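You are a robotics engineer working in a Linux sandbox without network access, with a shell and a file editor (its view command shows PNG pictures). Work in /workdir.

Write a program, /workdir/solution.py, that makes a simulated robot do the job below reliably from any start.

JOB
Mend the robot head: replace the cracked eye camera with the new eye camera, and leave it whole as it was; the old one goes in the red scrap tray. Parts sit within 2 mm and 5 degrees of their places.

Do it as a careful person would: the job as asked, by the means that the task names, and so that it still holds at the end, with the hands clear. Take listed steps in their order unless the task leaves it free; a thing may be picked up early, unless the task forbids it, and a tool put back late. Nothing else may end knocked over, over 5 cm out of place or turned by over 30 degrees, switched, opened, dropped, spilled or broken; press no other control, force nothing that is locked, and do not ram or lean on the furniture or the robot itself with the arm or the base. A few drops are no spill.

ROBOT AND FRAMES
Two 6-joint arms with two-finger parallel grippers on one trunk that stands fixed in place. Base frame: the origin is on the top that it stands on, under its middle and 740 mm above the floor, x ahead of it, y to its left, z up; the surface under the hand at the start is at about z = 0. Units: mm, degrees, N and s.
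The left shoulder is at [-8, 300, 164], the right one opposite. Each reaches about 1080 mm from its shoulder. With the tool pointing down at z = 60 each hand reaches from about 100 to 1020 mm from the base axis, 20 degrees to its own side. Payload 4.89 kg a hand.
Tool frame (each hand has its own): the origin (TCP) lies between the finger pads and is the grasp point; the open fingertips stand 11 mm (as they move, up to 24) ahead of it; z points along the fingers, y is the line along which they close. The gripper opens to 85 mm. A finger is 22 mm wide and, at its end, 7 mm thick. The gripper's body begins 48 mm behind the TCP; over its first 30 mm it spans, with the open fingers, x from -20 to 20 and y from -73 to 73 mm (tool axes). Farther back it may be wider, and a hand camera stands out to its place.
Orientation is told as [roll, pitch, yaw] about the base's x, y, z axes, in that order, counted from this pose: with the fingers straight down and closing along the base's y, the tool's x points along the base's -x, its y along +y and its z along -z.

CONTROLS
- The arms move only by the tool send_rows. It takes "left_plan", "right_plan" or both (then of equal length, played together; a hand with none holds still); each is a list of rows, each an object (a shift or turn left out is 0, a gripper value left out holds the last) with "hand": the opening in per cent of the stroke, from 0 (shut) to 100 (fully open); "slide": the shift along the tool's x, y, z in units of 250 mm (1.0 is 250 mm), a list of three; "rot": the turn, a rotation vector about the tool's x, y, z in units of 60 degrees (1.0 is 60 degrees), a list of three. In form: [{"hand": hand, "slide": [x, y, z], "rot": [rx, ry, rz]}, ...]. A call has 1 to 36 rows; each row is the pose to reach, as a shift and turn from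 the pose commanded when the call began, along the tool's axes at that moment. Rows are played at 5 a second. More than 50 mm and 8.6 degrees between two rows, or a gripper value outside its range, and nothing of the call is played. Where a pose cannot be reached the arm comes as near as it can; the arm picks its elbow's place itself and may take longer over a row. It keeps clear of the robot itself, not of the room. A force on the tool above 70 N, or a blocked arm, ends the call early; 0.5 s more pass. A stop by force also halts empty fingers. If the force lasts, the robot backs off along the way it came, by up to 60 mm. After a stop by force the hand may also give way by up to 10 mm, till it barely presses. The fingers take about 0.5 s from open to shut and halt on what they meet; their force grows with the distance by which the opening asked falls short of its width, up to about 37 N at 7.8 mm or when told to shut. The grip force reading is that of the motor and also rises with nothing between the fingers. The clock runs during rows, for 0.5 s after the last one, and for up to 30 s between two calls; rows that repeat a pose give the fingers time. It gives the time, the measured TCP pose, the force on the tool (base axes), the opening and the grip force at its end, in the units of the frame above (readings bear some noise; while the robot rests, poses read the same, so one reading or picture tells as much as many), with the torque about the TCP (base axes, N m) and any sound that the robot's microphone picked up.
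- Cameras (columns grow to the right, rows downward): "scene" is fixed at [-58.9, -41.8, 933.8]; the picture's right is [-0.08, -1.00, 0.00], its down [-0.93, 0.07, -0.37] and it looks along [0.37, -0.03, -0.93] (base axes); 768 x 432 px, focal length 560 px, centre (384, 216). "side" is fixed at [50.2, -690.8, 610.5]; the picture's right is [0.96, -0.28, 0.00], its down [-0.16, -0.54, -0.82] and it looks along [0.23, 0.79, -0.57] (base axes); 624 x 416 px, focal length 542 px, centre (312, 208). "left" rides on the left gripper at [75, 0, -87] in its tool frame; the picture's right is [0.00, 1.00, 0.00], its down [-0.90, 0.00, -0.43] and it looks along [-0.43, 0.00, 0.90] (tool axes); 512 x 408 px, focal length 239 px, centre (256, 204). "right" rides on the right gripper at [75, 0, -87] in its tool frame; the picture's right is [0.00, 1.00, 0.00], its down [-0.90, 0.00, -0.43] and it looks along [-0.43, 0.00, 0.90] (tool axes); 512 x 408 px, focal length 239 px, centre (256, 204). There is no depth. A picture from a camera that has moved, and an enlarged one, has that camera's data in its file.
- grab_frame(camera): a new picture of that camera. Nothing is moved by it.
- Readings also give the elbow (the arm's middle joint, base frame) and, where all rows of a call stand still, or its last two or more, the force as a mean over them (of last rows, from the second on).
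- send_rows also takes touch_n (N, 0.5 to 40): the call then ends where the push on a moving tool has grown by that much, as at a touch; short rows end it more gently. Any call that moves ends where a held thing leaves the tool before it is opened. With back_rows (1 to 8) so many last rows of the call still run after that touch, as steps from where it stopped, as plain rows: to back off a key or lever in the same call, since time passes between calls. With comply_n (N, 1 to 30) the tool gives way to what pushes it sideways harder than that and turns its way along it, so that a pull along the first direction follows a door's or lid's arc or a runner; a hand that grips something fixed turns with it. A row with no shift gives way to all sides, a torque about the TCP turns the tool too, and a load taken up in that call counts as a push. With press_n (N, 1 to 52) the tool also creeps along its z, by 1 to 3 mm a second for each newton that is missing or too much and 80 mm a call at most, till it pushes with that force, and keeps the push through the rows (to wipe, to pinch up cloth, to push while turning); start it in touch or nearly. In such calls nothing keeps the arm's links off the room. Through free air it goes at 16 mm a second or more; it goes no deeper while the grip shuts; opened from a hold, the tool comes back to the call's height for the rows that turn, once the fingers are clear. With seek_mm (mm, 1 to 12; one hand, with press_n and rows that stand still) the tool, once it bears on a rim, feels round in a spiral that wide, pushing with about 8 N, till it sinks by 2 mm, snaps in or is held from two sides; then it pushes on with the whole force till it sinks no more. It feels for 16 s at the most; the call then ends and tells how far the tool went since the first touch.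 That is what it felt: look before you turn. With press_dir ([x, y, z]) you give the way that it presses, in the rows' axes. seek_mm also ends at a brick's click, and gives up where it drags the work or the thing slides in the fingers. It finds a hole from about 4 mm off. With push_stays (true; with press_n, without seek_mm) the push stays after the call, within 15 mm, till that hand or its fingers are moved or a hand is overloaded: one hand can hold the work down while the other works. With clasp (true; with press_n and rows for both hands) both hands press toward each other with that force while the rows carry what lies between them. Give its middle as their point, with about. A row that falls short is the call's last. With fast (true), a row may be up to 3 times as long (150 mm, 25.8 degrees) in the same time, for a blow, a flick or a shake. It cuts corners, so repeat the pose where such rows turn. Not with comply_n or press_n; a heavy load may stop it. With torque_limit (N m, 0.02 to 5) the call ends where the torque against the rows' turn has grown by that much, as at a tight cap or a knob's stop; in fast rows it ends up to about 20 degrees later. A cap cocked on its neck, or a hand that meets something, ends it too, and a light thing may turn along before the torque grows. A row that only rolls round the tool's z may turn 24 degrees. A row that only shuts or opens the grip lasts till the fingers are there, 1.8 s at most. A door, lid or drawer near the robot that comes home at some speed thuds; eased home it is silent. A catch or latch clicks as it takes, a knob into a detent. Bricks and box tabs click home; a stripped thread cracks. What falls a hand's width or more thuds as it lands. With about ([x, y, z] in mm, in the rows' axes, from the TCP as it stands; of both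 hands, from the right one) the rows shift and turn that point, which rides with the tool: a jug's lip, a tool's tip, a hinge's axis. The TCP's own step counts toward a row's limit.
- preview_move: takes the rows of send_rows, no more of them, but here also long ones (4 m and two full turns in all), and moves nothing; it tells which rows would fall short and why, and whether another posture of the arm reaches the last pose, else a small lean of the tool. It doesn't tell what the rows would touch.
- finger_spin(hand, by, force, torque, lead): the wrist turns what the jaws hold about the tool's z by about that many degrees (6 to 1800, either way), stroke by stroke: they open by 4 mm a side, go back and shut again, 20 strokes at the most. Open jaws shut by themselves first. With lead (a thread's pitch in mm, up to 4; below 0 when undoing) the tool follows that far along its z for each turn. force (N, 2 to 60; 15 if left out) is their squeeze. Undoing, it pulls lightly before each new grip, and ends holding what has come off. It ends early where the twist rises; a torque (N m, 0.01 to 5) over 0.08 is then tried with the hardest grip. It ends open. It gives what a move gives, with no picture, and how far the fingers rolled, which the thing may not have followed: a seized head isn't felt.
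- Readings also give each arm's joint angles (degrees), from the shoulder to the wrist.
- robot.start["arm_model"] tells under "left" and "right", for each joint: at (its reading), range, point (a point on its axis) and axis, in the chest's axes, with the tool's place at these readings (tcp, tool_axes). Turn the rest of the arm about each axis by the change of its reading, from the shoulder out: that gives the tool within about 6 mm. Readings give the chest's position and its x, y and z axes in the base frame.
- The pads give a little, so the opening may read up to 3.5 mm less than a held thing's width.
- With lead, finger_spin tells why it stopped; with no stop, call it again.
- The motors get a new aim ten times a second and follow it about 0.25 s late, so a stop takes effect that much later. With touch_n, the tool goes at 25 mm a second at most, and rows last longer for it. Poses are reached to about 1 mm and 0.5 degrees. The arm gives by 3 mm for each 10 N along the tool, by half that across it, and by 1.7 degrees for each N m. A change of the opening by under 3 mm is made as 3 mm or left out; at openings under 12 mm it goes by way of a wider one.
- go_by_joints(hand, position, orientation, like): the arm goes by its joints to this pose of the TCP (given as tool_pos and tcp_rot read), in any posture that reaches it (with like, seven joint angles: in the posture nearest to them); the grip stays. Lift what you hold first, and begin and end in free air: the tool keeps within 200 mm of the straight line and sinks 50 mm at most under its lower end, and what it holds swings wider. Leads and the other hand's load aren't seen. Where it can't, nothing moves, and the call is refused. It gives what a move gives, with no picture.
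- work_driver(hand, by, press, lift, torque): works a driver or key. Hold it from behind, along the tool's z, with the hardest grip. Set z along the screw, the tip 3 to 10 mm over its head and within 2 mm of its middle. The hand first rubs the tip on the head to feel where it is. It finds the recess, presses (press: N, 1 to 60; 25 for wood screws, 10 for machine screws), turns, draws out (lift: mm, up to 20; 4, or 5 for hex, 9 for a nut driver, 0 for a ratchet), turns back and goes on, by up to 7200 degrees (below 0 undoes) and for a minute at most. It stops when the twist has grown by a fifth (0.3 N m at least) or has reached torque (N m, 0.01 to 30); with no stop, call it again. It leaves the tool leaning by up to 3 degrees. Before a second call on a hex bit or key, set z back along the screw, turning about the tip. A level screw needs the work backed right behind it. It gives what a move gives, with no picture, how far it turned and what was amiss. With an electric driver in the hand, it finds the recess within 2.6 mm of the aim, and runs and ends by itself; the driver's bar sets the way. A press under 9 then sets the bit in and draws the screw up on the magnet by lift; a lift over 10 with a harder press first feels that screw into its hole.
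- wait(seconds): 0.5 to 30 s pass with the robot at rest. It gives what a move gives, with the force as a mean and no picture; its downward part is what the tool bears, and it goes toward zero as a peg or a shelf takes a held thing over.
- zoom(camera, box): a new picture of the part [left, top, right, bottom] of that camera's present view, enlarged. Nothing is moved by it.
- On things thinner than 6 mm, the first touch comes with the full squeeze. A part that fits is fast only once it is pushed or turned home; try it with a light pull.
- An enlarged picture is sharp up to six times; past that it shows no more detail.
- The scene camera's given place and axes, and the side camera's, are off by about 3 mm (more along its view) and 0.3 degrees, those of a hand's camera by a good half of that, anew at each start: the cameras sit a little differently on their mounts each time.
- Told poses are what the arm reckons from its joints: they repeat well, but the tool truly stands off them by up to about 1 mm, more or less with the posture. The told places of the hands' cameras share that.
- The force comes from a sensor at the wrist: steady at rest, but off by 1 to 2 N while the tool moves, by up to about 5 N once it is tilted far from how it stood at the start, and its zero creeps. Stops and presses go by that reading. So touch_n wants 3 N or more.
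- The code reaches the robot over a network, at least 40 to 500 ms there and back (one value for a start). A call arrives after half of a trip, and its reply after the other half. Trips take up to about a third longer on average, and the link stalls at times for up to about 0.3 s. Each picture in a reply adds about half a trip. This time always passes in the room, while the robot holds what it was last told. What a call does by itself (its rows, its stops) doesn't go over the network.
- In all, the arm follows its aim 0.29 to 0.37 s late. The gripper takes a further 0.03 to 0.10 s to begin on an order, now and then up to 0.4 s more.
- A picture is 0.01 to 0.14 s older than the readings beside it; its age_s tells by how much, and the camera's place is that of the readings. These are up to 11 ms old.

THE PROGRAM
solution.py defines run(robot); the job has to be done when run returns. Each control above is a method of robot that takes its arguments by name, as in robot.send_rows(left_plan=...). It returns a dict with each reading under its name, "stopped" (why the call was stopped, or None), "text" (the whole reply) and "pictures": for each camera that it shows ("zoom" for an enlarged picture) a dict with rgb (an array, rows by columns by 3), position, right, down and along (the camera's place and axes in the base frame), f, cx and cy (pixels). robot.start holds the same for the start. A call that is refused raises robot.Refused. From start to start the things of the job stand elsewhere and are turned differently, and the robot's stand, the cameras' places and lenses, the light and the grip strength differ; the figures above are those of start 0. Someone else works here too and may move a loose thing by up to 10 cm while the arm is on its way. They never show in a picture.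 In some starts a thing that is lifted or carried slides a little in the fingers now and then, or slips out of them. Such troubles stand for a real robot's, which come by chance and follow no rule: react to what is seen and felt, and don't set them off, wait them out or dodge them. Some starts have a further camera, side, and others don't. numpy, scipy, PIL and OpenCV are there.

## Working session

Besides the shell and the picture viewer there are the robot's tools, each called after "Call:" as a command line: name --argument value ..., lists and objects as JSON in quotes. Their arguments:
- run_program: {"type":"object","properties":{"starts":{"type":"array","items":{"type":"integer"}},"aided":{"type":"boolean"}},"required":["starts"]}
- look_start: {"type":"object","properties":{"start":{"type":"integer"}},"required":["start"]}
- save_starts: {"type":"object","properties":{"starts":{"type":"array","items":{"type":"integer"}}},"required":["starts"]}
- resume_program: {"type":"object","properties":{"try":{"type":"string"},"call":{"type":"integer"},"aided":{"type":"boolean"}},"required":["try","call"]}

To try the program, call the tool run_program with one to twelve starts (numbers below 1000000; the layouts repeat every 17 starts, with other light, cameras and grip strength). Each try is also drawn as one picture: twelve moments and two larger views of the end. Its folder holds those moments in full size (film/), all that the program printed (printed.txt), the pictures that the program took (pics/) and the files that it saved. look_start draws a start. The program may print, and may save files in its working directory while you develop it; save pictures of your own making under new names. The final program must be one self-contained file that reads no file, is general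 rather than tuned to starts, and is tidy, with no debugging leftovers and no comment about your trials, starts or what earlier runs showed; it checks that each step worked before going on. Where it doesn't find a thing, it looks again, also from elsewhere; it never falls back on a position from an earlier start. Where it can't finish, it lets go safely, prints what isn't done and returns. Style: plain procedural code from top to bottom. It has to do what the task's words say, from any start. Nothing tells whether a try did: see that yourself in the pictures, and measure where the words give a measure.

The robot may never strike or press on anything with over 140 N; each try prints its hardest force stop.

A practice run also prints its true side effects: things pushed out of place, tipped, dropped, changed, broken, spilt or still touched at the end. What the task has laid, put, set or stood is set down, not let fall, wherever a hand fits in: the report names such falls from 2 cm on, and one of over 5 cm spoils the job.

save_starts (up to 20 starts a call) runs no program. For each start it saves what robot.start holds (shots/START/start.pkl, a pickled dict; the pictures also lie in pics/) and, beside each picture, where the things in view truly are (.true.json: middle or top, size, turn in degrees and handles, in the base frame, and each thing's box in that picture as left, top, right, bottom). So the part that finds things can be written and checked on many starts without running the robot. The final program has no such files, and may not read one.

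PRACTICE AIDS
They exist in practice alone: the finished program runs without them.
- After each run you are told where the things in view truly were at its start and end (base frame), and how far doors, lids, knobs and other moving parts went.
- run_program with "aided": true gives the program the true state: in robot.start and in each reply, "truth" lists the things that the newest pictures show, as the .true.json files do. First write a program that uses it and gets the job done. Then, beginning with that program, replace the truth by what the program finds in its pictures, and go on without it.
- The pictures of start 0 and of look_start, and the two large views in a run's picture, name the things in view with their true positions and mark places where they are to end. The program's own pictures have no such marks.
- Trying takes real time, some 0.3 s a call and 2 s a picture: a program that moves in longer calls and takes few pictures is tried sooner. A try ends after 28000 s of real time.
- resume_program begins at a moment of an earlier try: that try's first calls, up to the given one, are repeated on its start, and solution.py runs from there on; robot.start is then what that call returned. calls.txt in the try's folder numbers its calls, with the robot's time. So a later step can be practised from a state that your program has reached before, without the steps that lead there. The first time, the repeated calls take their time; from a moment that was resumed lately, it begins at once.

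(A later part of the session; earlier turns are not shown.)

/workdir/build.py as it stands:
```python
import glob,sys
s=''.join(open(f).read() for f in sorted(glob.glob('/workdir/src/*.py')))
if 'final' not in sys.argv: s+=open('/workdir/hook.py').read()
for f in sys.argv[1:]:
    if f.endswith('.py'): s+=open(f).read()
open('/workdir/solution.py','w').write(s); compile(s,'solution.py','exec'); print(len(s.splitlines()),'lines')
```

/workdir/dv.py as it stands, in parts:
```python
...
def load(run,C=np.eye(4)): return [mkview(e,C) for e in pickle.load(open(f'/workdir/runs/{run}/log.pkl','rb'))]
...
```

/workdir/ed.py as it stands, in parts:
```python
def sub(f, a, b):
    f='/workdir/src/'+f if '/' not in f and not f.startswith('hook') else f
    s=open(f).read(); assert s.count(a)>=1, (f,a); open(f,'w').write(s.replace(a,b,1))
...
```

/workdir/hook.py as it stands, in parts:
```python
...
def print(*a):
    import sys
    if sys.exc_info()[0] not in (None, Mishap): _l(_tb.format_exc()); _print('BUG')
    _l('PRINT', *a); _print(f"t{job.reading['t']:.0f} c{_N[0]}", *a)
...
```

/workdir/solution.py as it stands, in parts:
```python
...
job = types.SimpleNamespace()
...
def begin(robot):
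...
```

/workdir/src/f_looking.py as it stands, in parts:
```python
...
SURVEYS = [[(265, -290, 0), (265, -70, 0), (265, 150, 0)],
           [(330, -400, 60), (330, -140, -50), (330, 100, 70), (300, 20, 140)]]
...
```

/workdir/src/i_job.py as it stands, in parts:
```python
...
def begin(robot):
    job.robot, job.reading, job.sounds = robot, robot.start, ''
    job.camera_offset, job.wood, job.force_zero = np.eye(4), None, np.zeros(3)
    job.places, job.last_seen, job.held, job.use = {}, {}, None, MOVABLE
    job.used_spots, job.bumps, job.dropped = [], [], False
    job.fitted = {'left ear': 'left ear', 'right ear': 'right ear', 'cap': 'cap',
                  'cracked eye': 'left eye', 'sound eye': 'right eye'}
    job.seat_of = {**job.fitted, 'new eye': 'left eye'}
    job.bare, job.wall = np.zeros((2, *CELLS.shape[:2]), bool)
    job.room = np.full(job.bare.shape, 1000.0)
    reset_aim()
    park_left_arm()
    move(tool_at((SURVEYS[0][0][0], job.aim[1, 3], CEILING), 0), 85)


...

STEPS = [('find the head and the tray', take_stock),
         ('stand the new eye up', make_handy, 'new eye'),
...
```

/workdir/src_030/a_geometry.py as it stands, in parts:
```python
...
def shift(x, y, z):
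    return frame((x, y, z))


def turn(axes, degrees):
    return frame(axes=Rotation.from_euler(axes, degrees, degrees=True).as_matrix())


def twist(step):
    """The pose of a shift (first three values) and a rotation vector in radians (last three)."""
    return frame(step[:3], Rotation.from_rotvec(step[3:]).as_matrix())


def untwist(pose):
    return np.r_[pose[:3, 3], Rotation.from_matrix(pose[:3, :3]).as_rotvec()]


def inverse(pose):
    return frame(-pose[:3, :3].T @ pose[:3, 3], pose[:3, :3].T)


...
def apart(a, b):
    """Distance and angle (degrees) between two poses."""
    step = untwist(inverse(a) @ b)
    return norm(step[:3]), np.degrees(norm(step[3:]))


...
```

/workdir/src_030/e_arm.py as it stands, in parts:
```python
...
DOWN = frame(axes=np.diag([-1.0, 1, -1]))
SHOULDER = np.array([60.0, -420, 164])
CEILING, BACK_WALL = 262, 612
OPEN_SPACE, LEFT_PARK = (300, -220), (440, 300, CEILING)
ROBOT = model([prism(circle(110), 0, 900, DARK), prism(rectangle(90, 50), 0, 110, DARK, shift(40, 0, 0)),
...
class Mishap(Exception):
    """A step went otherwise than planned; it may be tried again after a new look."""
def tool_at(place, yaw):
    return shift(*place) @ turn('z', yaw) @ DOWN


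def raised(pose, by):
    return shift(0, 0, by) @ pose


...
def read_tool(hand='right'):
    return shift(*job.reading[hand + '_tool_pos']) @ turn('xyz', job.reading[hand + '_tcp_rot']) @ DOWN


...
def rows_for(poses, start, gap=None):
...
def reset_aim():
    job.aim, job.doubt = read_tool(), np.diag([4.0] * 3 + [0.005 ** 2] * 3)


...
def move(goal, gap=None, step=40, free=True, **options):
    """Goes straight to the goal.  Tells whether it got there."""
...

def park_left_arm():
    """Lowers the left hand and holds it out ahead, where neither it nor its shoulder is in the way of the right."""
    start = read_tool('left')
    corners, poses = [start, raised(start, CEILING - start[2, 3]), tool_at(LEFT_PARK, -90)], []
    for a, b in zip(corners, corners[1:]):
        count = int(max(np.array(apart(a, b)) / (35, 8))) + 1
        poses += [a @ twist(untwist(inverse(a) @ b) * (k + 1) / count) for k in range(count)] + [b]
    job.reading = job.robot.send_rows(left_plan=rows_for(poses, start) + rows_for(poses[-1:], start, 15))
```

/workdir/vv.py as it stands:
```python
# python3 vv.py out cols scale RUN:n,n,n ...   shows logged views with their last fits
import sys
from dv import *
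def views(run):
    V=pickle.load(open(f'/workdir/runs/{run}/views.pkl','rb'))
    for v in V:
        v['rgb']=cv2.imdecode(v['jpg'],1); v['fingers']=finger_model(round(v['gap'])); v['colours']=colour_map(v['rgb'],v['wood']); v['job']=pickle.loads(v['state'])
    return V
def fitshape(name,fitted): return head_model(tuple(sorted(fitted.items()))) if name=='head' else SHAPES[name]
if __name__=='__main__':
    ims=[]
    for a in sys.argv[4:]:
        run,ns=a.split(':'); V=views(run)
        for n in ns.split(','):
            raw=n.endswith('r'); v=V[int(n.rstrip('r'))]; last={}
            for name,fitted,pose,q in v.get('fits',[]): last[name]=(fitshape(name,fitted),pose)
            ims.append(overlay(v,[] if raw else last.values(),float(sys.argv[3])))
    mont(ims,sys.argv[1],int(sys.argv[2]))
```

Call:
run_program --starts '[112,113,114,115,116,2001]'

```text
start 112: the program ran to its end; ended at 850 s after 630 calls; force stops 0; side effects: none; picture: runs/033_start112/film.png
truly, at the start (base frame, mm): robot head middle [288.0, -108.0, 56.0], turned -142.0 degrees; skull cap middle [302.0, -126.0, 101.0], turned -142.0 degrees; eye camera middle [297.0, -86.0, 89.0], turned -142.0 degrees; eye camera middle [188.0, -321.0, 23.0], turned -90.0 degrees; pointed ear middle [341.0, -123.0, 127.0], turned -142.0 degrees; pointed ear middle [289.0, -164.0, 127.0], turned -142.0 degrees; cracked eye camera middle [264.0, -112.0, 89.0], turned -142.0 degrees; head scrap top [181.0, 149.0, 4.0], turned -94.0 degrees; head leaflet middle [530.0, -68.0, 133.0], turned -97.0 degrees; red scrap tray middle [181.0, 149.0, 14.0], turned -94.0 degrees; spare eye board middle [224.0, -322.0, 14.0], turned -97.0 degrees
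truly, at the end (base frame, mm): robot head middle [288.0, -108.0, 56.0], turned -142.0 degrees; skull cap middle [302.0, -126.0, 101.0], turned -142.0 degrees; eye camera middle [297.0, -86.0, 89.0], turned -142.0 degrees; eye camera middle [265.0, -112.0, 89.0], turned -143.0 degrees; pointed ear middle [341.0, -123.0, 127.0], turned -142.0 degrees; pointed ear middle [289.0, -164.0, 127.0], turned -142.0 degrees; cracked eye camera middle [172.0, 130.0, 16.0], turned -120.0 degrees; head scrap top [181.0, 149.0, 4.0], turned -94.0 degrees; spare eye board middle [224.0, -322.0, 14.0], turned -97.0 degrees; head leaflet middle [530.0, -68.0, 133.0], turned -97.0 degrees; red scrap tray middle [181.0, 149.0, 14.0], turned -94.0 degrees
Trouble: the cap slipped out of the fingers.
Trouble: the arm cannot get there.
Trouble: the new eye slipped out of the fingers.
The head is mended and the cracked eye is in the tray.

start 113: the program ran to its end; ended at 560 s after 378 calls; force stops 0; side effects: none; picture: runs/033_start113/film.png
truly, at the start (base frame, mm): robot head middle [315.0, -79.0, 56.0], turned -109.0 degrees; skull cap middle [337.0, -87.0, 101.0], turned -109.0 degrees; eye camera middle [311.0, -56.0, 89.0], turned -109.0 degrees; eye camera middle [314.0, -265.0, 23.0], turned 108.0 degrees; pointed ear middle [368.0, -62.0, 127.0], turned -109.0 degrees; pointed ear middle [347.0, -125.0, 127.0], turned -109.0 degrees; cracked eye camera middle [298.0, -95.0, 89.0], turned -109.0 degrees; head scrap top [266.0, 153.0, 4.0], turned -58.0 degrees; purple motor card middle [532.0, 103.0, 635.0], turned -90.0 degrees; purple motor card middle [532.0, 159.0, 635.0], turned -90.0 degrees; purple motor card middle [532.0, 215.0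, 635.0], turned -90.0 degrees; motor card board middle [590.0, 190.0, 614.0], turned -90.0 degrees; leg controller chassis middle [590.0, -50.0, 645.0], turned 0.0 degrees; orange clamp bar middle [598.0, 190.0, 623.0], turned -90.0 degrees; green blade fuse middle [528.0, -206.0, 628.0], turned -90.0 degrees; purple motor card middle [532.0, 271.0, 635.0], turned -90.0 degrees
truly, at the end (base frame, mm): robot head middle [315.0, -79.0, 56.0], turned -109.0 degrees; skull cap middle [337.0, -87.0, 101.0], turned -109.0 degrees; eye camera middle [311.0, -56.0, 89.0], turned -109.0 degrees; eye camera middle [298.0, -96.0, 89.0], turned -109.0 degrees; pointed ear middle [368.0, -63.0, 127.0], turned -109.0 degrees; pointed ear middle [347.0, -125.0, 127.0], turned -109.0 degrees; cracked eye camera middle [248.0, 156.0, 16.0], turned -100.0 degrees; head scrap top [266.0, 153.0, 4.0], turned -58.0 degrees; spare eye board middle [299.0, -316.0, 14.0], turned -89.0 degrees; red scrap tray middle [266.0, 153.0, 14.0], turned -58.0 degrees; purple motor card middle [532.0, 271.0, 635.0], turned -90.0 degrees; head leaflet middle [572.0, -47.0, 133.0], turned -88.0 degrees; motor card board middle [590.0, 190.0, 614.0], turned -90.0 degrees; purple motor card middle [532.0, 215.0, 635.0], turned -90.0 degrees; orange clamp bar middle [598.0, 190.0, 623.0], turned -90.0 degrees; purple motor card middle [532.0, 159.0, 635.0], turned -90.0 degrees
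The head is mended and the cracked eye is in the tray.

start 114: the program ran to its end; ended at 630 s after 439 calls; force stops 0; side effects: none; picture: runs/033_start114/film.png
truly, at the start (base frame, mm): robot head middle [216.0, 10.0, 56.0], turned -159.0 degrees; skull cap middle [225.0, -11.0, 101.0], turned -159.0 degrees; eye camera middle [142.0, -232.0, 23.0], turned 170.0 degrees; pointed ear middle [264.0, -20.0, 127.0], turned -159.0 degrees; pointed ear middle [202.0, -44.0, 127.0], turned -159.0 degrees; head scrap top [176.0, 208.0, 4.0], turned -70.0 degrees; spare eye board middle [184.0, -213.0, 14.0], turned -82.0 degrees; head leaflet middle [481.0, 108.0, 133.0], turned -86.0 degrees
truly, at the end (base frame, mm): robot head middle [216.0, 10.0, 56.0], turned -159.0 degrees; skull cap middle [225.0, -11.0, 101.0], turned -159.0 degrees; eye camera middle [193.0, 13.0, 89.0], turned -159.0 degrees; pointed ear middle [263.0, -20.0, 127.0], turned -159.0 degrees; pointed ear middle [202.0, -44.0, 127.0], turned -160.0 degrees; cracked eye camera middle [178.0, 207.0, 16.0], turned 41.0 degrees; head scrap top [176.0, 208.0, 4.0], turned -70.0 degrees; head leaflet middle [481.0, 105.0, 133.0], turned -86.0 degrees; spare eye board middle [184.0, -213.0, 14.0], turned -82.0 degrees; red scrap tray middle [176.0, 208.0, 14.0], turned -70.0 degrees
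Trouble: the new eye is not where it was.
The head is mended and the cracked eye is in the tray.

start 115: the program ran to its end; ended at 469 s after 374 calls; force stops 0; side effects: none; picture: runs/033_start115/film.png
truly, at the start (base frame, mm): robot head middle [208.0, -101.0, 56.0], turned -56.0 degrees; skull cap middle [228.0, -88.0, 101.0], turned -56.0 degrees; eye camera middle [188.0, -89.0, 89.0], turned -56.0 degrees; eye camera middle [224.0, -411.0, 12.0], turned -38.0 degrees; pointed ear middle [228.0, -48.0, 127.0], turned -56.0 degrees; pointed ear middle [264.0, -103.0, 127.0], turned -56.0 degrees; cracked eye camera middle [211.0, -124.0, 89.0], turned -56.0 degrees; head scrap top [251.0, 186.0, 4.0], turned -123.0 degrees; head leaflet middle [538.0, -12.0, 133.0], turned -82.0 degrees; green blade fuse middle [478.0, -256.0, 628.0], turned -90.0 degrees; red blade fuse middle [478.0, -312.0, 628.0], turned -90.0 degrees; red scrap tray middle [251.0, 186.0, 14.0], turned -123.0 degrees; leg controller chassis middle [540.0, -100.0, 645.0], turned 0.0 degrees; yellow blade fuse middle [478.0, -368.0, 628.0], turned -90.0 degrees; fuse and relay board middle [540.0, -340.0, 614.0], turned -90.0 degrees; red processor module middle [565.0, -268.0, 624.0], turned -90.0 degrees
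truly, at the end (base frame, mm): robot head middle [208.0, -101.0, 56.0], turned -56.0 degrees; skull cap middle [228.0, -88.0, 101.0], turned -57.0 degrees; eye camera middle [188.0, -89.0, 89.0], turned -56.0 degrees; eye camera middle [211.0, -125.0, 89.0], turned -56.0 degrees; pointed ear middle [228.0, -48.0, 127.0], turned -57.0 degrees; pointed ear middle [264.0, -103.0, 127.0], turned -56.0 degrees; cracked eye camera middle [242.0, 180.0, 16.0], turned -60.0 degrees; head scrap top [251.0, 186.0, 4.0], turned -123.0 degrees; spare eye board middle [207.0, -308.0, 14.0], turned -73.0 degrees; red scrap tray middle [251.0, 186.0, 14.0], turned -123.0 degrees; head leaflet middle [538.0, -12.0, 133.0], turned -82.0 degrees; green blade fuse middle [478.0, -256.0, 628.0], turned -90.0 degrees; red blade fuse middle [478.0, -312.0, 628.0], turned -90.0 degrees; yellow blade fuse middle [478.0, -368.0, 628.0], turned -90.0 degrees; fuse and relay board middle [540.0, -340.0, 614.0], turned -90.0 degrees
The head is mended and the cracked eye is in the tray.

start 116: the program ran to its end; ended at 511 s after 420 calls; force stops 0; side effects: none; picture: runs/033_start116/film.png
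truly, at the start (base frame, mm): robot head middle [290.0, -69.0, 56.0], turned -70.0 degrees; skull cap middle [311.0, -61.0, 101.0], turned -70.0 degrees; eye camera middle [272.0, -53.0, 89.0], turned -70.0 degrees; eye camera middle [198.0, -358.0, 23.0], turned -20.0 degrees; pointed ear middle [321.0, -22.0, 127.0], turned -70.0 degrees; pointed ear middle [343.0, -84.0, 127.0], turned -70.0 degrees; head scrap top [196.0, 125.0, 4.0], turned -75.0 degrees; head leaflet middle [537.0, -74.0, 133.0], turned -82.0 degrees; leg controller chassis middle [540.0, -100.0, 645.0], turned 0.0 degrees; fuse and relay board middle [540.0, -340.0, 614.0], turned -90.0 degrees; motor card board middle [540.0, 140.0, 614.0], turned -90.0 degrees; purple motor card middle [482.0, 53.0, 635.0], turned -90.0 degrees; orange clamp bar middle [548.0, 140.0, 623.0], turned -90.0 degrees; red scrap tray middle [196.0, 125.0, 14.0], turned -75.0 degrees; purple motor card middle [482.0, 109.0, 635.0], turned -90.0 degrees; purple motor card middle [482.0, 165.0, 635.0], turned -90.0 degrees
truly, at the end (base frame, mm): robot head middle [290.0, -69.0, 56.0], turned -70.0 degrees; skull cap middle [312.0, -61.0, 101.0], turned -70.0 degrees; eye camera middle [272.0, -53.0, 89.0], turned -70.0 degrees; eye camera middle [287.0, -92.0, 89.0], turned -70.0 degrees; pointed ear middle [321.0, -22.0, 127.0], turned -70.0 degrees; pointed ear middle [343.0, -84.0, 127.0], turned -69.0 degrees; cracked eye camera middle [186.0, 118.0, 16.0], turned -60.0 degrees; head scrap top [196.0, 125.0, 4.0], turned -75.0 degrees; spare eye board middle [217.0, -330.0, 14.0], turned -72.0 degrees; head leaflet middle [537.0, -74.0, 133.0], turned -82.0 degrees; purple motor card middle [482.0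, 221.0, 635.0], turned -90.0 degrees; red scrap tray middle [196.0, 125.0, 14.0], turned -75.0 degrees; motor card board middle [540.0, 140.0, 614.0], turned -90.0 degrees; purple motor card middle [482.0, 165.0, 635.0], turned -90.0 degrees; orange clamp bar middle [548.0, 140.0, 623.0], turned -90.0 degrees; black thumb nut middle [598.0, 170.0, 619.0], turned -90.0 degrees
Trouble: the new eye slipped out of the fingers.
The head is mended and the cracked eye is in the tray.

start 2001: the program ran to its end; ended at 502 s after 410 calls; force stops 0; side effects: none; picture: runs/033_start2001/film.png
truly, at the start (base frame, mm): robot head middle [216.0, 10.0, 56.0], turned -159.0 degrees; skull cap middle [225.0, -11.0, 101.0], turned -159.0 degrees; eye camera middle [232.0, 28.0, 89.0], turned -159.0 degrees; eye camera middle [142.0, -232.0, 23.0], turned 170.0 degrees; pointed ear middle [264.0, -20.0, 127.0], turned -159.0 degrees; pointed ear middle [202.0, -44.0, 127.0], turned -159.0 degrees; cracked eye camera middle [193.0, 13.0, 89.0], turned -159.0 degrees; head scrap top [176.0, 208.0, 4.0], turned -70.0 degrees; head leaflet middle [481.0, 108.0, 133.0], turned -86.0 degrees; spare eye board middle [184.0, -213.0, 14.0], turned -82.0 degrees; red scrap tray middle [176.0, 208.0, 14.0], turned -70.0 degrees
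truly, at the end (base frame, mm): robot head middle [216.0, 10.0, 56.0], turned -159.0 degrees; skull cap middle [225.0, -11.0, 101.0], turned -159.0 degrees; eye camera middle [232.0, 28.0, 89.0], turned -159.0 degrees; eye camera middle [193.0, 13.0, 89.0], turned -159.0 degrees; pointed ear middle [263.0, -20.0, 127.0], turned -159.0 degrees; pointed ear middle [202.0, -44.0, 127.0], turned -160.0 degrees; cracked eye camera middle [190.0, 185.0, 16.0], turned -60.0 degrees; head scrap top [176.0, 208.0, 4.0], turned -70.0 degrees; head leaflet middle [481.0, 108.0, 133.0], turned -86.0 degrees; spare eye board middle [184.0, -213.0, 14.0], turned -82.0 degrees; red scrap tray middle [176.0, 208.0, 14.0], turned -70.0 degrees
The head is mended and the cracked eye is in the tray.
```

View /workdir/runs/033_start114/film.png

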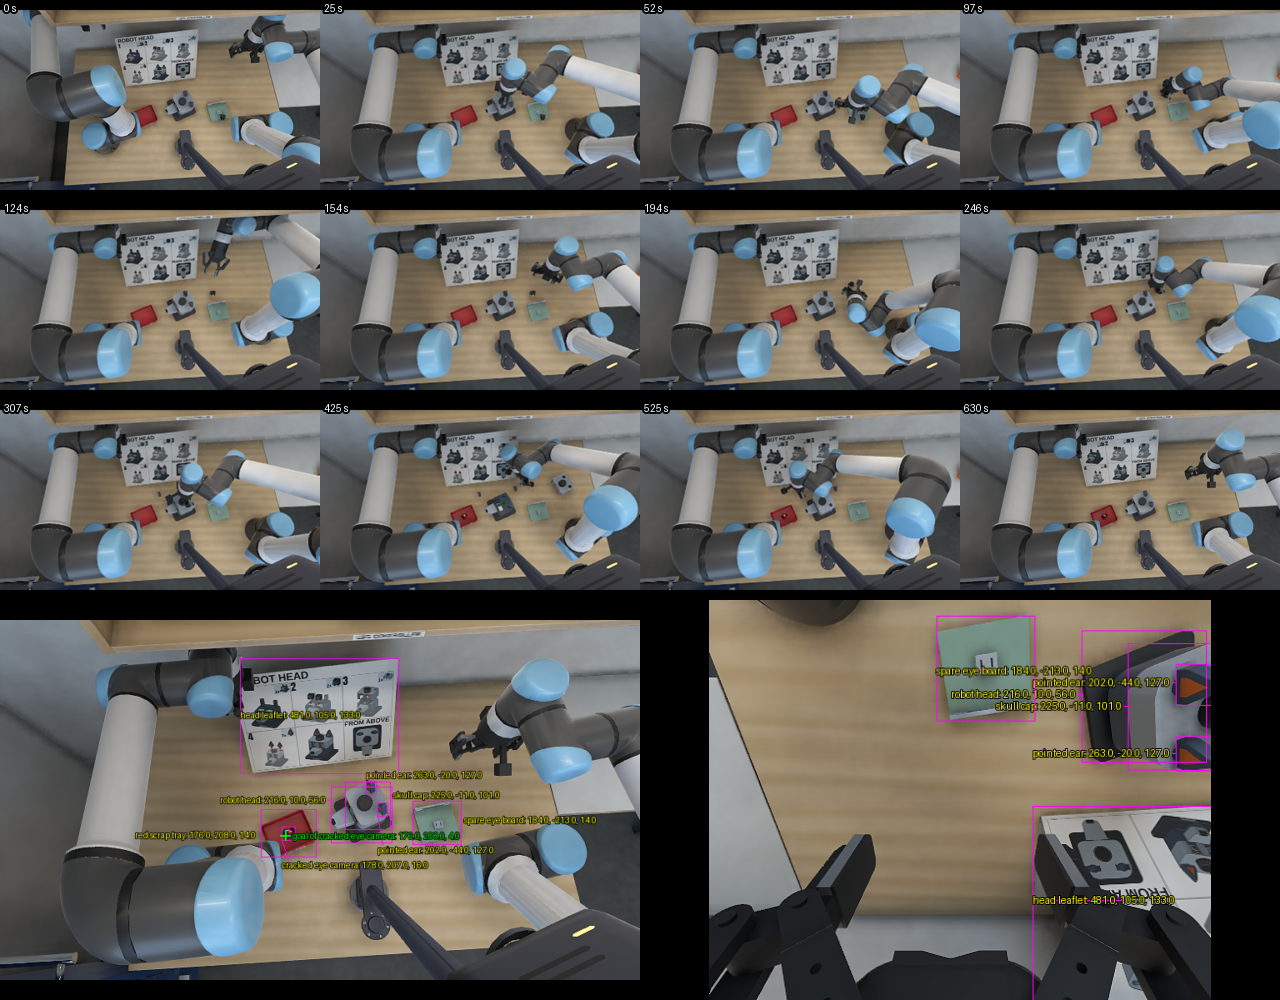

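```bash
cd /workdir && cat t6.py; cat hook.py; cat runs/033_start114/pics/$(ls runs/033_start114/pics | grep json | sed -n 30p); ls runs/033_start114/film
```

```text
import sys
from vv import *
for _f in sorted(glob.glob('/workdir/src/[e-i]_*.py')): exec(compile(open(_f).read(),_f,'exec'))
import vv
def setup(V,n):
    vars(job).clear(); vars(job).update(V[n]['job'])
if __name__=='__main__':
  ims=[]
  for run,ns,part,drop in (('013_start14',[26,27,28],'new eye',0),('013_start14',list(range(35,42)),'new eye',0),('013_start9',[26,27,28],'right ear',0),('012_start3',[50,51,52],'cap',0),('013_start0',[10,11,12],'new eye',0),
        ('013_start7',[3,4,5,6],'new eye',0),('013_start7',[3,4,5,6],'left ear',0),('013_start7',[3,4,5,6],'left ear','left ear'),('013_start7',[3,4,5,6],'cap','cap'),('013_start1',[34,35],'cracked eye','cracked eye'),('013_start1',[34,35],'new eye',0)):
    V=views(run); setup(V,ns[-1]+1); W=[V[n] for n in ns]
    if ns[0]==3:
        for v in W: v['camera']=v['camera']@job.camera_offset
    job.places.pop(part,None)
    if drop: job.fitted.pop(drop)
    P,q=find_upright(SHAPES['leaflet'],V[:3],(70,-540),(640,400)); job.places['leaflet']=P
    job.bare[:]=False; job.wall[:]=False; map_table(V[:3])
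    t=time.time(); pts=stray_points(SHAPES[part],W)
    print(run,part,drop,[(np.round(p).tolist(),round(float(s),2)) for p,s in pts[:5]],round(time.time()-t,1))
    m=np.nan_to_num(stray_map(SHAPES[part],W[1]))[1:-1,1:-1]; im=W[1]['rgb'].copy(); im[...,1]=np.clip(im[...,1]+m*400,0,255); ims.append(cv2.resize(im,None,fx=.75,fy=.75))
  mont(ims,'m1.png',4)


# ======== development hook (not part of the final program)
import warnings; warnings.simplefilter('ignore'); import pickle as _pk, time as _tm, traceback as _tb
_LOG = open('log.txt', 'w'); _VIEWS = []; _T0 = _tm.time(); _print = print
def _s(T): return ' '.join(f'{x:.1f}' for x in np.r_[T[:3, 3], Rotation.from_matrix(T[:3, :3]).as_euler('xyz', degrees=True)])
def _v(x): return ' '.join(f'{a:.1f}' for a in x)
def _l(*a):
    _LOG.write(f"[{getattr(job, 'reading', {}).get('t', 0):.0f} c{_N[0]}] " + ' '.join(str(x) for x in a) + '\n'); _LOG.flush()
def print(*a):
    import sys
    if sys.exc_info()[0] not in (None, Mishap): _l(_tb.format_exc()); _print('BUG')
    _l('PRINT', *a); _print(f"t{job.reading['t']:.0f} c{_N[0]}", *a)
_N = [0]
class _Robot:
    def __init__(s, r): s.r = r; s.start = r.start; s.Refused = r.Refused
    def __getattr__(s, k):
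        def f(**kw):
            if _N[0] > 1100: raise KeyboardInterrupt('too long')
            _N[0] += 1; out = getattr(s.r, k)(**kw)
            if 'truth' in out: job.truth = out['truth']
            if k == 'preview_move' and any('fall short' in q for q in out): _l('   preview:', out['text'][:120].replace('\n', ' | '))
            return out
        return f
def _wrap(name, after=None, before=False):
    f = globals()[name]
    def g(*a, **k):
        if before: _l('>', name, *[x for x in a if isinstance(x, str)])
        r = f(*a, **k)
        if after: after(r, *a, **k)
        return r
    globals()[name] = g
def _play(poses, gap=None, free=True, _f=play, **o):
    try: return _f(poses, gap, free, **o)
    finally:
        r = job.reading; extra = [x for x in r['text'].splitlines() if not x.startswith(('left_', 'right_', 't:', 'chest', 'right joints'))]; extra = [x[:90] for x in extra]
        _l(f"   play n{len(poses)} {'' if free else 'C'} {o or ''} to {_s(poses[-1] @ DOWN)} err {_v(read_tool()[:3, 3] - poses[-1][:3, 3])} {apart(read_tool(), poses[-1])[1]:.1f}d F {_v(read_force())} T {' '.join(f'{x:.2f}' for x in r['right_torque'])} gap {r['right_finger_gap']}/{gap} {r['right_grip_force']}N", *extra)
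play = _play
def _look(v, *a):
    _VIEWS.append(dict({k: x for k, x in v.items() if k not in ('fingers', 'colours', 'rgb')}, jpg=cv2.imencode('.png', v['rgb'])[1], gap=read_gap(), truth=getattr(job, 'truth', None), call=_N[0], wood=job.wood,
                       state=_pk.dumps({k: x for k, x in vars(job).items() if k not in ('robot', 'reading', 'truth', 'table_views')})))
    v['n'] = len(_VIEWS) - 1
_wrap('look', _look)
def _name(shape): return next((n for n, s in SHAPES.items() if s is shape), 'head')
def _bf(r, shape, poses, views, *a, **k):
    if _IN[0]: return
    _l(f"  fit {_name(shape)} views {[v['n'] for v in views]} q {r[1]:.2f} -> {_s(r[0])} moved {_v(apart(r[0], poses[0]))}")
    for v in views: _VIEWS[v['n']].setdefault('fits', []).append((_name(shape), dict(job.fitted), r[0], r[1]))
_IN = [0]
_wrap('best_fit', _bf)
def _fl(shape, views, point, *a, _f=find_loose):
    _IN[0] = 1
    try: r = _f(shape, views, point, *a)
    finally: _IN[0] = 0
    _l('  loose at', _v(point)); _bf(r, shape, [r[0]], views); _bf(r, shape, [r[0]], views) if 0 else None
    return r
find_loose = _fl
_wrap('fit_with_mount', lambda r, *a: _l('  calib', _s(r[0]), 'offset', _v(untwist(r[1]) * [1, 1, 1, 57, 57, 57]), round(r[2], 2)))
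_wrap('plan_grasp', lambda r, p, *a: r and _l('  grasp', p, 'use', r[4], 'width', r[2], 'gap', r[3], 'in part', _s(r[1] @ DOWN), 'lean', round(float(lean_of(r[0] @ r[1])))))
_wrap('measure_grip', lambda r: (_l('  grip', job.held, 'view', len(_VIEWS) - 1, 'use', job.use, _s(inverse(job.grip) @ DOWN)), _VIEWS[-1].setdefault('fits', []).append((job.held, {}, _VIEWS[-1]['tool'] @ job.grip, 1))))
_wrap('stray_points', lambda r, *a: _l('  stray', [_v(p) + f' s{s:.2f}' for p, s in r[:5]]))
for _n in ('survey', 'locate', 'examine', 'push_aside', 'pick_up', 'set_down', 'pull_out', 'put_in', 'make_handy', 'recover', 'tell_eyes_apart'): _wrap(_n, before=True)
_run = run
def run(robot):
    try: _run(_Robot(robot))
    except BaseException: _l(_tb.format_exc()); _print(_tb.format_exc()[-200:])
    finally: _pk.dump(_VIEWS, open('views.pkl', 'wb')); _print(f'calls {_N[0]} views {len(_VIEWS)} real {_tm.time() - _T0:.0f}s')

STEPS = [(w, globals()[f.__name__], *p) for w, f, *p in STEPS]
{"position": [334.2, -200.7, 183.8], "right": [-0.3392, -0.9407, 0.0015], "down": [-0.9157, 0.3298, -0.2295], "along": [0.2153, -0.0793, -0.9734], "f": 789.5, "cx": 254.3, "cy": 90.0, "age_s": 0.029}00_0s.png
01_25s.png
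02_52s.png
03_97s.png
04_124s.png
05_154s.png
06_194s.png
07_246s.png
08_307s.png
09_425s.png
10_525s.png
11_630s.png
```

```bash
cd /workdir && cat > /tmp/reg.py <<'EOF'
import cv2,glob,numpy as np
fs=sorted(glob.glob('runs/033_start114/film/*.png'))
ims=[cv2.imread(f,0).astype(np.float32) for f in fs]
print(ims[0].shape)
s=ims[0].shape[1]/320
box=(int(125*s),int(40*s),int(160*s),int(75*s))
ref=ims[0][box[1]:box[3],box[0]:box[2]]
for f,im in zip(fs,ims):
    (dx,dy),r=cv2.phaseCorrelate(ref,im[box[1]:box[3],box[0]:box[2]],cv2.createHanningWindow(ref.shape[::-1],cv2.CV_32F))
    print(f[-12:],round(dx,2),round(dy,2),round(r,2))
EOF
python3 /tmp/reg.py
```

```text
(400, 640)
lm/00_0s.png 0.0 0.0 1.0
m/01_25s.png 1.26 0.29 1.07
m/02_52s.png 1.27 0.3 1.06
m/03_97s.png 1.21 0.29 1.07
/04_124s.png 1.25 0.25 1.07
/05_154s.png 1.23 0.3 1.06
/06_194s.png 1.23 0.25 1.05
/07_246s.png 1.25 0.29 1.06
/08_307s.png 1.25 0.3 1.06
/09_425s.png 1.24 0.27 1.07
/10_525s.png 1.26 0.32 1.04
/11_630s.png 1.11 0.1 0.96
```

Call:
save_starts --starts '[114]'

```text
shots/114: start.pkl, pics/000_scene.true.json, pics/000_right.true.json, pics/000_left.true.json, pics/000_side.true.json
```

```bash
cd /workdir && python3 - <<'EOF'
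import cv2,glob,numpy as np
fs=sorted(glob.glob('runs/033_start114/film/*.png'))
cv2.imwrite('m1.png',np.hstack([cv2.imread(f) for f in fs[:2]]))
EOF
head -8 runs/033_start114/calls.txt
```

```text
1 4.7 s send_rows
2 6.3 s send_rows
3 6.6 s preview_move
4 6.8 s preview_move
5 8.1 s send_rows
6 8.3 s grab_frame
7 8.7 s preview_move
8 9.0 s preview_move
```

View /workdir/m1.png

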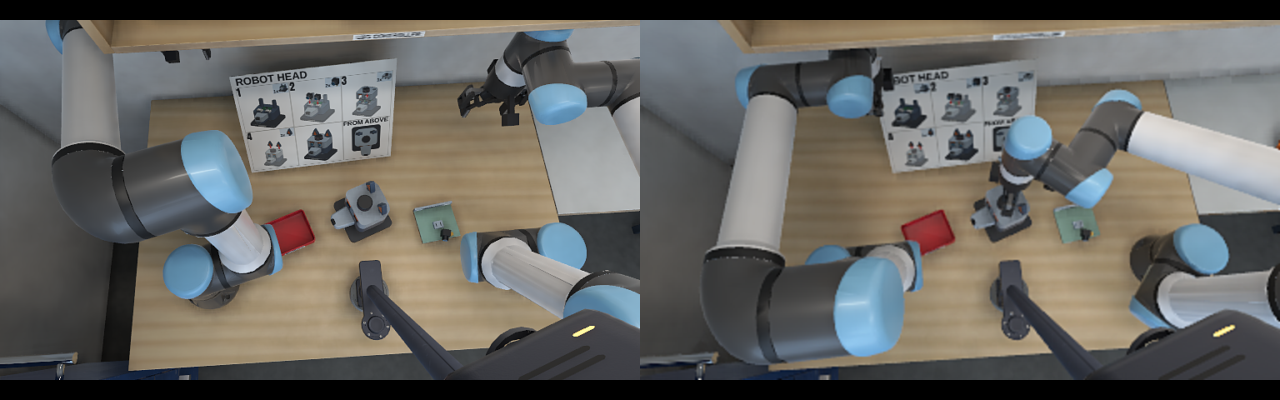

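```bash
cd /workdir && python3 - <<'EOF'
import pickle,glob,json,numpy as np
rows=[]
for f in sorted(glob.glob('shots/*/start.pkl'),key=lambda f:int(f.split('/')[1])):
    s=pickle.load(open(f,'rb')); n=int(f.split('/')[1])
    lf=None
    for t in glob.glob(f'shots/{n}/pics/*.true.json'):
        d=json.load(open(t))
        d=d if isinstance(d,list) else d.get('things',d)
        for th in d:
            if 'leaflet' in th['name']: lf=(th.get('middle'),th.get('turn'))
    print(n,n%17,s['left_tool_pos'],s['left_tcp_rot'],s['right_tool_pos'],s['right_tcp_rot'],lf)
EOF
```

```text
0 0 [378.9, 85.0, 398.1] [0.0, 0.0, 0.0] [380.4, -284.6, 327.8] [0.0, 0.0, 0.0] (None, None)
1 1 [340.6, 187.4, 342.6] [0.0, -0.1, 0.0] [384.3, -56.1, 268.2] [0.0, 0.0, 0.0] (None, None)
2 2 [356.3, 156.3, 290.9] [0.1, 0.2, 0.2] [438.3, -182.8, 268.3] [0.0, 0.0, -0.1] (None, None)
3 3 [372.4, 108.4, 371.9] [0.0, 0.0, -0.1] [338.1, -191.9, 393.0] [0.1, 0.0, 0.0] (None, None)
4 4 [525.9, 196.0, 267.9] [0.0, 0.0, 0.0] [344.1, -181.0, 334.4] [0.1, -0.1, -0.1] (None, None)
5 5 [388.8, 18.8, 268.5] [0.0, -0.1, 0.1] [322.4, -216.8, 351.1] [0.0, 0.0, -0.1] (None, None)
6 6 [307.6, 237.2, 352.2] [0.0, 0.0, 0.0] [381.4, -73.8, 268.1] [0.0, 0.0, 0.0] (None, None)
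7 7 [425.8, 210.1, 268.0] [0.0, 0.0, 0.0] [371.8, -110.4, 268.4] [0.1, 0.0, 0.1] (None, None)
8 8 [368.0, 125.2, 307.3] [0.0, 0.0, 0.0] [366.5, -128.5, 306.7] [0.0, 0.0, -0.1] (None, None)
9 9 [357.8, 151.2, 268.4] [0.0, 0.0, 0.0] [411.2, -235.7, 268.0] [0.0, 0.0, 0.2] (None, None)
10 10 [387.1, 32.9, 268.0] [0.0, 0.0, 0.0] [321.8, -216.9, 315.7] [0.1, -0.1, 0.1] (None, None)
11 11 [377.6, 89.4, 338.1] [0.0, 0.1, 0.0] [332.6, -202.1, 378.8] [0.0, -0.1, 0.0] (None, None)
12 12 [416.7, 227.6, 268.6] [0.0, -0.1, -0.1] [373.6, -105.2, 267.9] [0.0, 0.0, 0.0] (None, None)
13 13 [458.1, 123.9, 268.7] [-0.1, 0.0, 0.0] [316.8, -224.9, 295.5] [0.0, 0.1, 0.0] (None, None)
14 14 [642.7, 225.4, 268.4] [0.0, 0.0, 0.0] [322.2, -217.0, 356.1] [0.0, 0.0, 0.0] (None, None)
15 15 [387.0, 38.4, 267.7] [0.0, 0.0, 0.1] [327.6, -343.3, 384.2] [0.0, -0.1, 0.0] (None, None)
16 16 [380.5, 76.3, 389.2] [0.0, 0.0, 0.1] [376.8, -288.2, 346.8] [0.0, 0.0, 0.0] None
114 12 [589.3, 422.9, 268.5] [0.0, 0.0, 0.0] [383.9, -282.1, 272.3] [0.0, 0.0, 0.0] (None, None)
```

Call:
save_starts --starts '[131,148,165,182,199,216,122,139,156,173,190,123,140,157,126,143,160,128,145,162]'

```text
shots/131: start.pkl, pics/000_scene.true.json, pics/000_right.true.json, pics/000_left.true.json, pics/000_side.true.json
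shots/148: start.pkl, pics/000_scene.true.json, pics/000_right.true.json, pics/000_left.true.json, pics/000_side.true.json
shots/165: start.pkl, pics/000_scene.true.json, pics/000_right.true.json, pics/000_left.true.json, pics/000_side.true.json
shots/182: start.pkl, pics/000_scene.true.json, pics/000_right.true.json, pics/000_left.true.json, pics/000_side.true.json
shots/199: start.pkl, pics/000_scene.true.json, pics/000_right.true.json, pics/000_left.true.json, pics/000_side.true.json
shots/216: start.pkl, pics/000_scene.true.json, pics/000_right.true.json, pics/000_left.true.json, pics/000_side.true.json
shots/122: start.pkl, pics/000_scene.true.json, pics/000_right.true.json, pics/000_left.true.json, pics/000_side.true.json
shots/139: start.pkl, pics/000_scene.true.json, pics/000_right.true.json, pics/000_left.true.json, pics/000_side.true.json
shots/156: start.pkl, pics/000_scene.true.json, pics/000_right.true.json, pics/000_left.true.json, pics/000_side.true.json
shots/173: start.pkl, pics/000_scene.true.json, pics/000_right.true.json, pics/000_left.true.json, pics/000_side.true.json
shots/190: start.pkl, pics/000_scene.true.json, pics/000_right.true.json, pics/000_left.true.json, pics/000_side.true.json
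shots/123: start.pkl, pics/000_scene.true.json, pics/000_right.true.json, pics/000_left.true.json, pics/000_side.true.json
shots/140: start.pkl, pics/000_scene.true.json, pics/000_right.true.json, pics/000_left.true.json, pics/000_side.true.json
shots/157: start.pkl, pics/000_scene.true.json, pics/000_right.true.json, pics/000_left.true.json, pics/000_side.true.json
shots/126: start.pkl, pics/000_scene.true.json, pics/000_right.true.json, pics/000_left.true.json, pics/000_side.true.json
shots/143: start.pkl, pics/000_scene.true.json, pics/000_right.true.json, pics/000_left.true.json, pics/000_side.true.json
shots/160: start.pkl, pics/000_scene.true.json, pics/000_right.true.json, pics/000_left.true.json, pics/000_side.true.json
shots/128: start.pkl, pics/000_scene.true.json, pics/000_right.true.json, pics/000_left.true.json, pics/000_side.true.json
shots/145: start.pkl, pics/000_scene.true.json, pics/000_right.true.json, pics/000_left.true.json, pics/000_side.true.json
shots/162: start.pkl, pics/000_scene.true.json, pics/000_right.true.json, pics/000_left.true.json, pics/000_side.true.json
```

```bash
cd /workdir && head -c 600 shots/114/pics/000_scene.true.json; python3 - <<'EOF'
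import pickle,glob,json,numpy as np
for f in sorted(glob.glob('shots/*/start.pkl'),key=lambda f:int(f.split('/')[1])%17):
    s=pickle.load(open(f,'rb')); n=int(f.split('/')[1])
    if n>100: print(n,n%17,s['left_tool_pos'],s['right_tool_pos'])
EOF
```

```text
{"time_s": 0.0, "things": [{"name": "robot head", "centre": [216.0, 10.0, 56.0], "size": [130.0, 164.0, 112.0], "yaw": -159.0, "tilt": 0, "foot_top_z": [0.0, 112.0], "box": [397, 200, 470, 267]}, {"name": "skull cap", "centre": [225.0, -11.0, 101.0], "size": [104.0, 92.0, 59.0], "yaw": -159.0, "tilt": 0, "foot_top_z": [72.0, 131.0], "box": [414, 195, 468, 251]}, {"name": "eye camera", "centre": [142.0, -232.0, 23.0], "size": [24.0, 30.0, 31.0], "yaw": 170.0, "tilt": 90, "foot_top_z": [11.0, 35.0], "box": [528, 250, 544, 266]}, {"name": "pointed ear", "centre": [264.0, -20.0, 127.0], "size": [3190 3 [374.0, 105.4, 364.1] [357.0, -153.0, 357.3]
156 3 [370.0, 118.3, 312.6] [328.6, -208.1, 365.3]
173 3 [375.4, 100.2, 300.7] [337.5, -192.5, 366.8]
139 3 [365.1, 132.8, 290.3] [395.8, -262.1, 308.6]
122 3 [367.3, 125.3, 368.4] [330.8, -204.1, 335.8]
157 4 [458.6, 123.8, 268.4] [436.7, -186.2, 267.8]
123 4 [456.3, 131.2, 268.4] [347.6, -173.0, 356.7]
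140 4 [459.8, 117.2, 268.1] [442.4, -172.5, 268.3]
160 7 [423.8, 213.9, 267.9] [374.6, -102.0, 268.3]
126 7 [419.9, 221.1, 267.6] [379.6, -80.6, 268.0]
143 7 [587.5, 371.2, 267.8] [375.2, -100.2, 268.0]
162 9 [368.7, 122.1, 267.9] [418.4, -225.2, 268.1]
128 9 [358.7, 148.5, 267.0] [413.2, -233.4, 268.0]
145 9 [373.4, 106.1, 267.9] [417.6, -227.2, 268.8]
165 12 [405.5, 246.9, 268.3] [374.9, -100.9, 268.1]
131 12 [416.8, 228.4, 267.5] [379.9, -82.5, 267.6]
182 12 [579.9, 352.5, 268.0] [368.6, -122.2, 268.6]
199 12 [415.2, 229.7, 268.6] [371.5, -114.1, 268.8]
148 12 [569.8, 364.5, 268.6] [383.7, -282.1, 272.0]
216 12 [466.5, 312.6, 268.2] [383.5, -282.0, 271.7]
114 12 [589.3, 422.9, 268.5] [383.9, -282.1, 272.3]
```

```bash
cd /workdir && cp solution.py final_v1.py && cat > short.py <<'EOF'


def run(robot):
    begin(robot)
    print(job.reading['left_tool_pos'], job.reading['left_tcp_rot'], job.reading['left_joint angles'], job.reading['right_tool_pos'], job.reading['stopped'])
EOF
python3 build.py final short.py
```

```text
1834 lines
```

Call:
run_program --starts '[182,148]' --aided true

```text
start 182: the program ran to its end; ended at 6 s after 2 calls; force stops 0; side effects: none; picture: runs/036_start182/film.png
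truly, at the start (base frame, mm): robot head middle [216.0, 10.0, 56.0], turned -159.0 degrees; skull cap middle [225.0, -11.0, 101.0], turned -159.0 degrees; eye camera middle [232.0, 28.0, 89.0], turned -159.0 degrees; eye camera middle [142.0, -232.0, 23.0], turned 170.0 degrees; pointed ear middle [264.0, -20.0, 127.0], turned -159.0 degrees; pointed ear middle [202.0, -44.0, 127.0], turned -159.0 degrees; cracked eye camera middle [193.0, 13.0, 89.0], turned -159.0 degrees; head scrap top [176.0, 208.0, 4.0], turned -70.0 degrees; head leaflet middle [481.0, 108.0, 133.0], turned -86.0 degrees; spare eye board middle [184.0, -213.0, 14.0], turned -82.0 degrees; green blade fuse middle [428.0, -156.0, 628.0], turned -90.0 degrees; fuse and relay board middle [490.0, -240.0, 614.0], turned -90.0 degrees; leg controller chassis middle [490.0, 0.0, 645.0], turned 0.0 degrees
truly, at the end (base frame, mm): robot head middle [216.0, 10.0, 56.0], turned -159.0 degrees; skull cap middle [225.0, -11.0, 101.0], turned -159.0 degrees; eye camera middle [232.0, 28.0, 89.0], turned -159.0 degrees; eye camera middle [142.0, -232.0, 23.0], turned 170.0 degrees; pointed ear middle [264.0, -20.0, 127.0], turned -159.0 degrees; pointed ear middle [202.0, -44.0, 127.0], turned -159.0 degrees; cracked eye camera middle [193.0, 13.0, 89.0], turned -159.0 degrees; head scrap top [176.0, 208.0, 4.0], turned -70.0 degrees; head leaflet middle [400.0, 115.0, 133.0], turned -66.0 degrees; spare eye board middle [184.0, -213.0, 14.0], turned -82.0 degrees; red scrap tray middle [176.0, 208.0, 14.0], turned -70.0 degrees; green blade fuse middle [428.0, -156.0, 628.0], turned -90.0 degrees; fuse and relay board middle [490.0, -240.0, 614.0], turned -90.0 degrees; leg controller chassis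 middle [490.0, 0.0, 645.0], turned 0.0 degrees
[440.1, 299.5, 262.3] [-0.1, 0.3, -89.9] [-1.9, -15.0, 0.0, 115.3, 100.3, 90.3, -91.8] [265.0, -122.2, 262.1] None

start 148: the program ran to its end; ended at 7 s after 2 calls; force stops 0; side effects: none; picture: runs/036_start148/film.png
truly, at the start (base frame, mm): robot head middle [216.0, 10.0, 56.0], turned -159.0 degrees; skull cap middle [225.0, -11.0, 101.0], turned -159.0 degrees; eye camera middle [232.0, 28.0, 89.0], turned -159.0 degrees; eye camera middle [142.0, -232.0, 23.0], turned 170.0 degrees; pointed ear middle [264.0, -20.0, 127.0], turned -159.0 degrees; pointed ear middle [202.0, -44.0, 127.0], turned -159.0 degrees; cracked eye camera middle [193.0, 13.0, 89.0], turned -159.0 degrees; head scrap top [176.0, 208.0, 4.0], turned -70.0 degrees; head leaflet middle [481.0, 108.0, 133.0], turned -86.0 degrees; spare eye board middle [184.0, -213.0, 14.0], turned -82.0 degrees; fuse and relay board middle [490.0, -240.0, 614.0], turned -90.0 degrees; yellow blade fuse middle [428.0, -268.0, 628.0], turned -90.0 degrees; red blade fuse middle [428.0, -212.0, 628.0], turned -90.0 degrees; green blade fuse middle [428.0, -156.0, 628.0], turned -90.0 degrees; red processor module middle [515.0, -168.0, 624.0], turned -90.0 degrees
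truly, at the end (base frame, mm): robot head middle [216.0, 10.0, 56.0], turned -159.0 degrees; skull cap middle [225.0, -11.0, 101.0], turned -159.0 degrees; eye camera middle [232.0, 28.0, 89.0], turned -159.0 degrees; eye camera middle [142.0, -232.0, 23.0], turned 170.0 degrees; pointed ear middle [264.0, -20.0, 127.0], turned -159.0 degrees; pointed ear middle [202.0, -44.0, 127.0], turned -159.0 degrees; cracked eye camera middle [193.0, 13.0, 89.0], turned -159.0 degrees; head scrap top [176.0, 208.0, 4.0], turned -70.0 degrees; head leaflet middle [401.0, 112.0, 133.0], turned -67.0 degrees; spare eye board middle [184.0, -213.0, 14.0], turned -82.0 degrees; red scrap tray middle [176.0, 208.0, 14.0], turned -70.0 degrees; yellow blade fuse middle [428.0, -268.0, 628.0], turned -90.0 degrees; red blade fuse middle [428.0, -212.0, 628.0], turned -90.0 degrees; fuse and relay board middle [490.0, -240.0, 614.0], turned -90.0 degrees; green blade fuse middle [428.0, -156.0, 628.0], turned -90.0 degrees
[439.9, 300.0, 262.0] [0.1, 0.0, -90.0] [-2.1, -15.1, 0.0, 115.4, 100.4, 90.0, -92.1] [265.3, -282.2, 261.8] None
```

```bash
cd /workdir && cat > /tmp/e2.py <<'EOF'
from ed import *
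s=open('src/e_arm.py').read()
i=s.index('def park_left_arm():')
s=s[:i]+'''def bring_in(hand, goal, gap):
    """Takes a hand from where it starts to the goal.

    From far out it comes leaning, so that its fingers pass over the leaflet while its wrist stays under the shelf.
    """
    start = read_tool(hand)
    corners = [raised(start, CEILING - start[2, 3])]
    if start[0, 3] > BEFORE_LEAFLET + 15:
        outer, inner = start[:2, 3], (BEFORE_LEAFLET, goal[1, 3])
        places = start[:3, 3], (*outer, CEILING + 30), (*inner, CEILING + 30), (*inner, CEILING)
        corners = [shift(*place) @ turn('y', -35) @ DOWN for place in places]
    for a, b in itertools.pairwise([start, *corners, goal]):
        count = int(max(np.array(apart(a, b)) / (35, 8))) + 1
        poses = [a @ twist(untwist(inverse(a) @ b) * (k + 1) / count) for k in range(count)]
        rows = rows_for(poses, a) + rows_for([b], a, gap if b is goal else None)
        job.reading = job.robot.send_rows(**{hand + '_plan': rows})
        if job.reading['stopped'] or apart(read_tool(hand), b)[0] > 20:
            raise Mishap(f'the {hand} arm was stopped on its way in')


def ready_arms():
    """Holds the left hand out ahead, where neither it nor its shoulder is in the way of the right one."""
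    bring_in('left', tool_at(LEFT_PARK, -90), 15)
    bring_in('right', tool_at((SURVEYS[0][0][0], read_tool()[1, 3], CEILING), 0), 85)
    reset_aim()

'''
open('src/e_arm.py','w').write(s)
sub('e_arm.py',"""CEILING, BACK_WALL = 262, 612
OPEN_SPACE, LEFT_PARK = (300, -220), (440, 300, CEILING)""","""CEILING, BEFORE_LEAFLET, BACK_WALL = 262, 440, 612
OPEN_SPACE, LEFT_PARK = (300, -220), (BEFORE_LEAFLET, 300, CEILING)""")
sub('i_job.py',"""    reset_aim()
    park_left_arm()
    move(tool_at((SURVEYS[0][0][0], job.aim[1, 3], CEILING), 0), 85)
""","""    reset_aim()
""")
sub('i_job.py',"""STEPS = [('find the head and the tray', take_stock),""","""STEPS = [('get the arms ready', ready_arms),
         ('find the head and the tray', take_stock),""")
EOF
python3 /tmp/e2.py && cat > short.py <<'EOF'


def run(robot):
    begin(robot)
    f = robot.send_rows
    class R:
        def __getattr__(s, k): return getattr(robot, k)
        def send_rows(s, **k):
            r = f(**k); h = 'left' if 'left_plan' in k else 'right'
            print(h[0], r[h + '_tool_pos'], r[h + '_tcp_rot'], r[h + '_wrist_force'], r['stopped'] or '')
            return r
    job.robot = R()
    ready_arms()
EOF
python3 build.py final short.py
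```

```text
1857 lines
```

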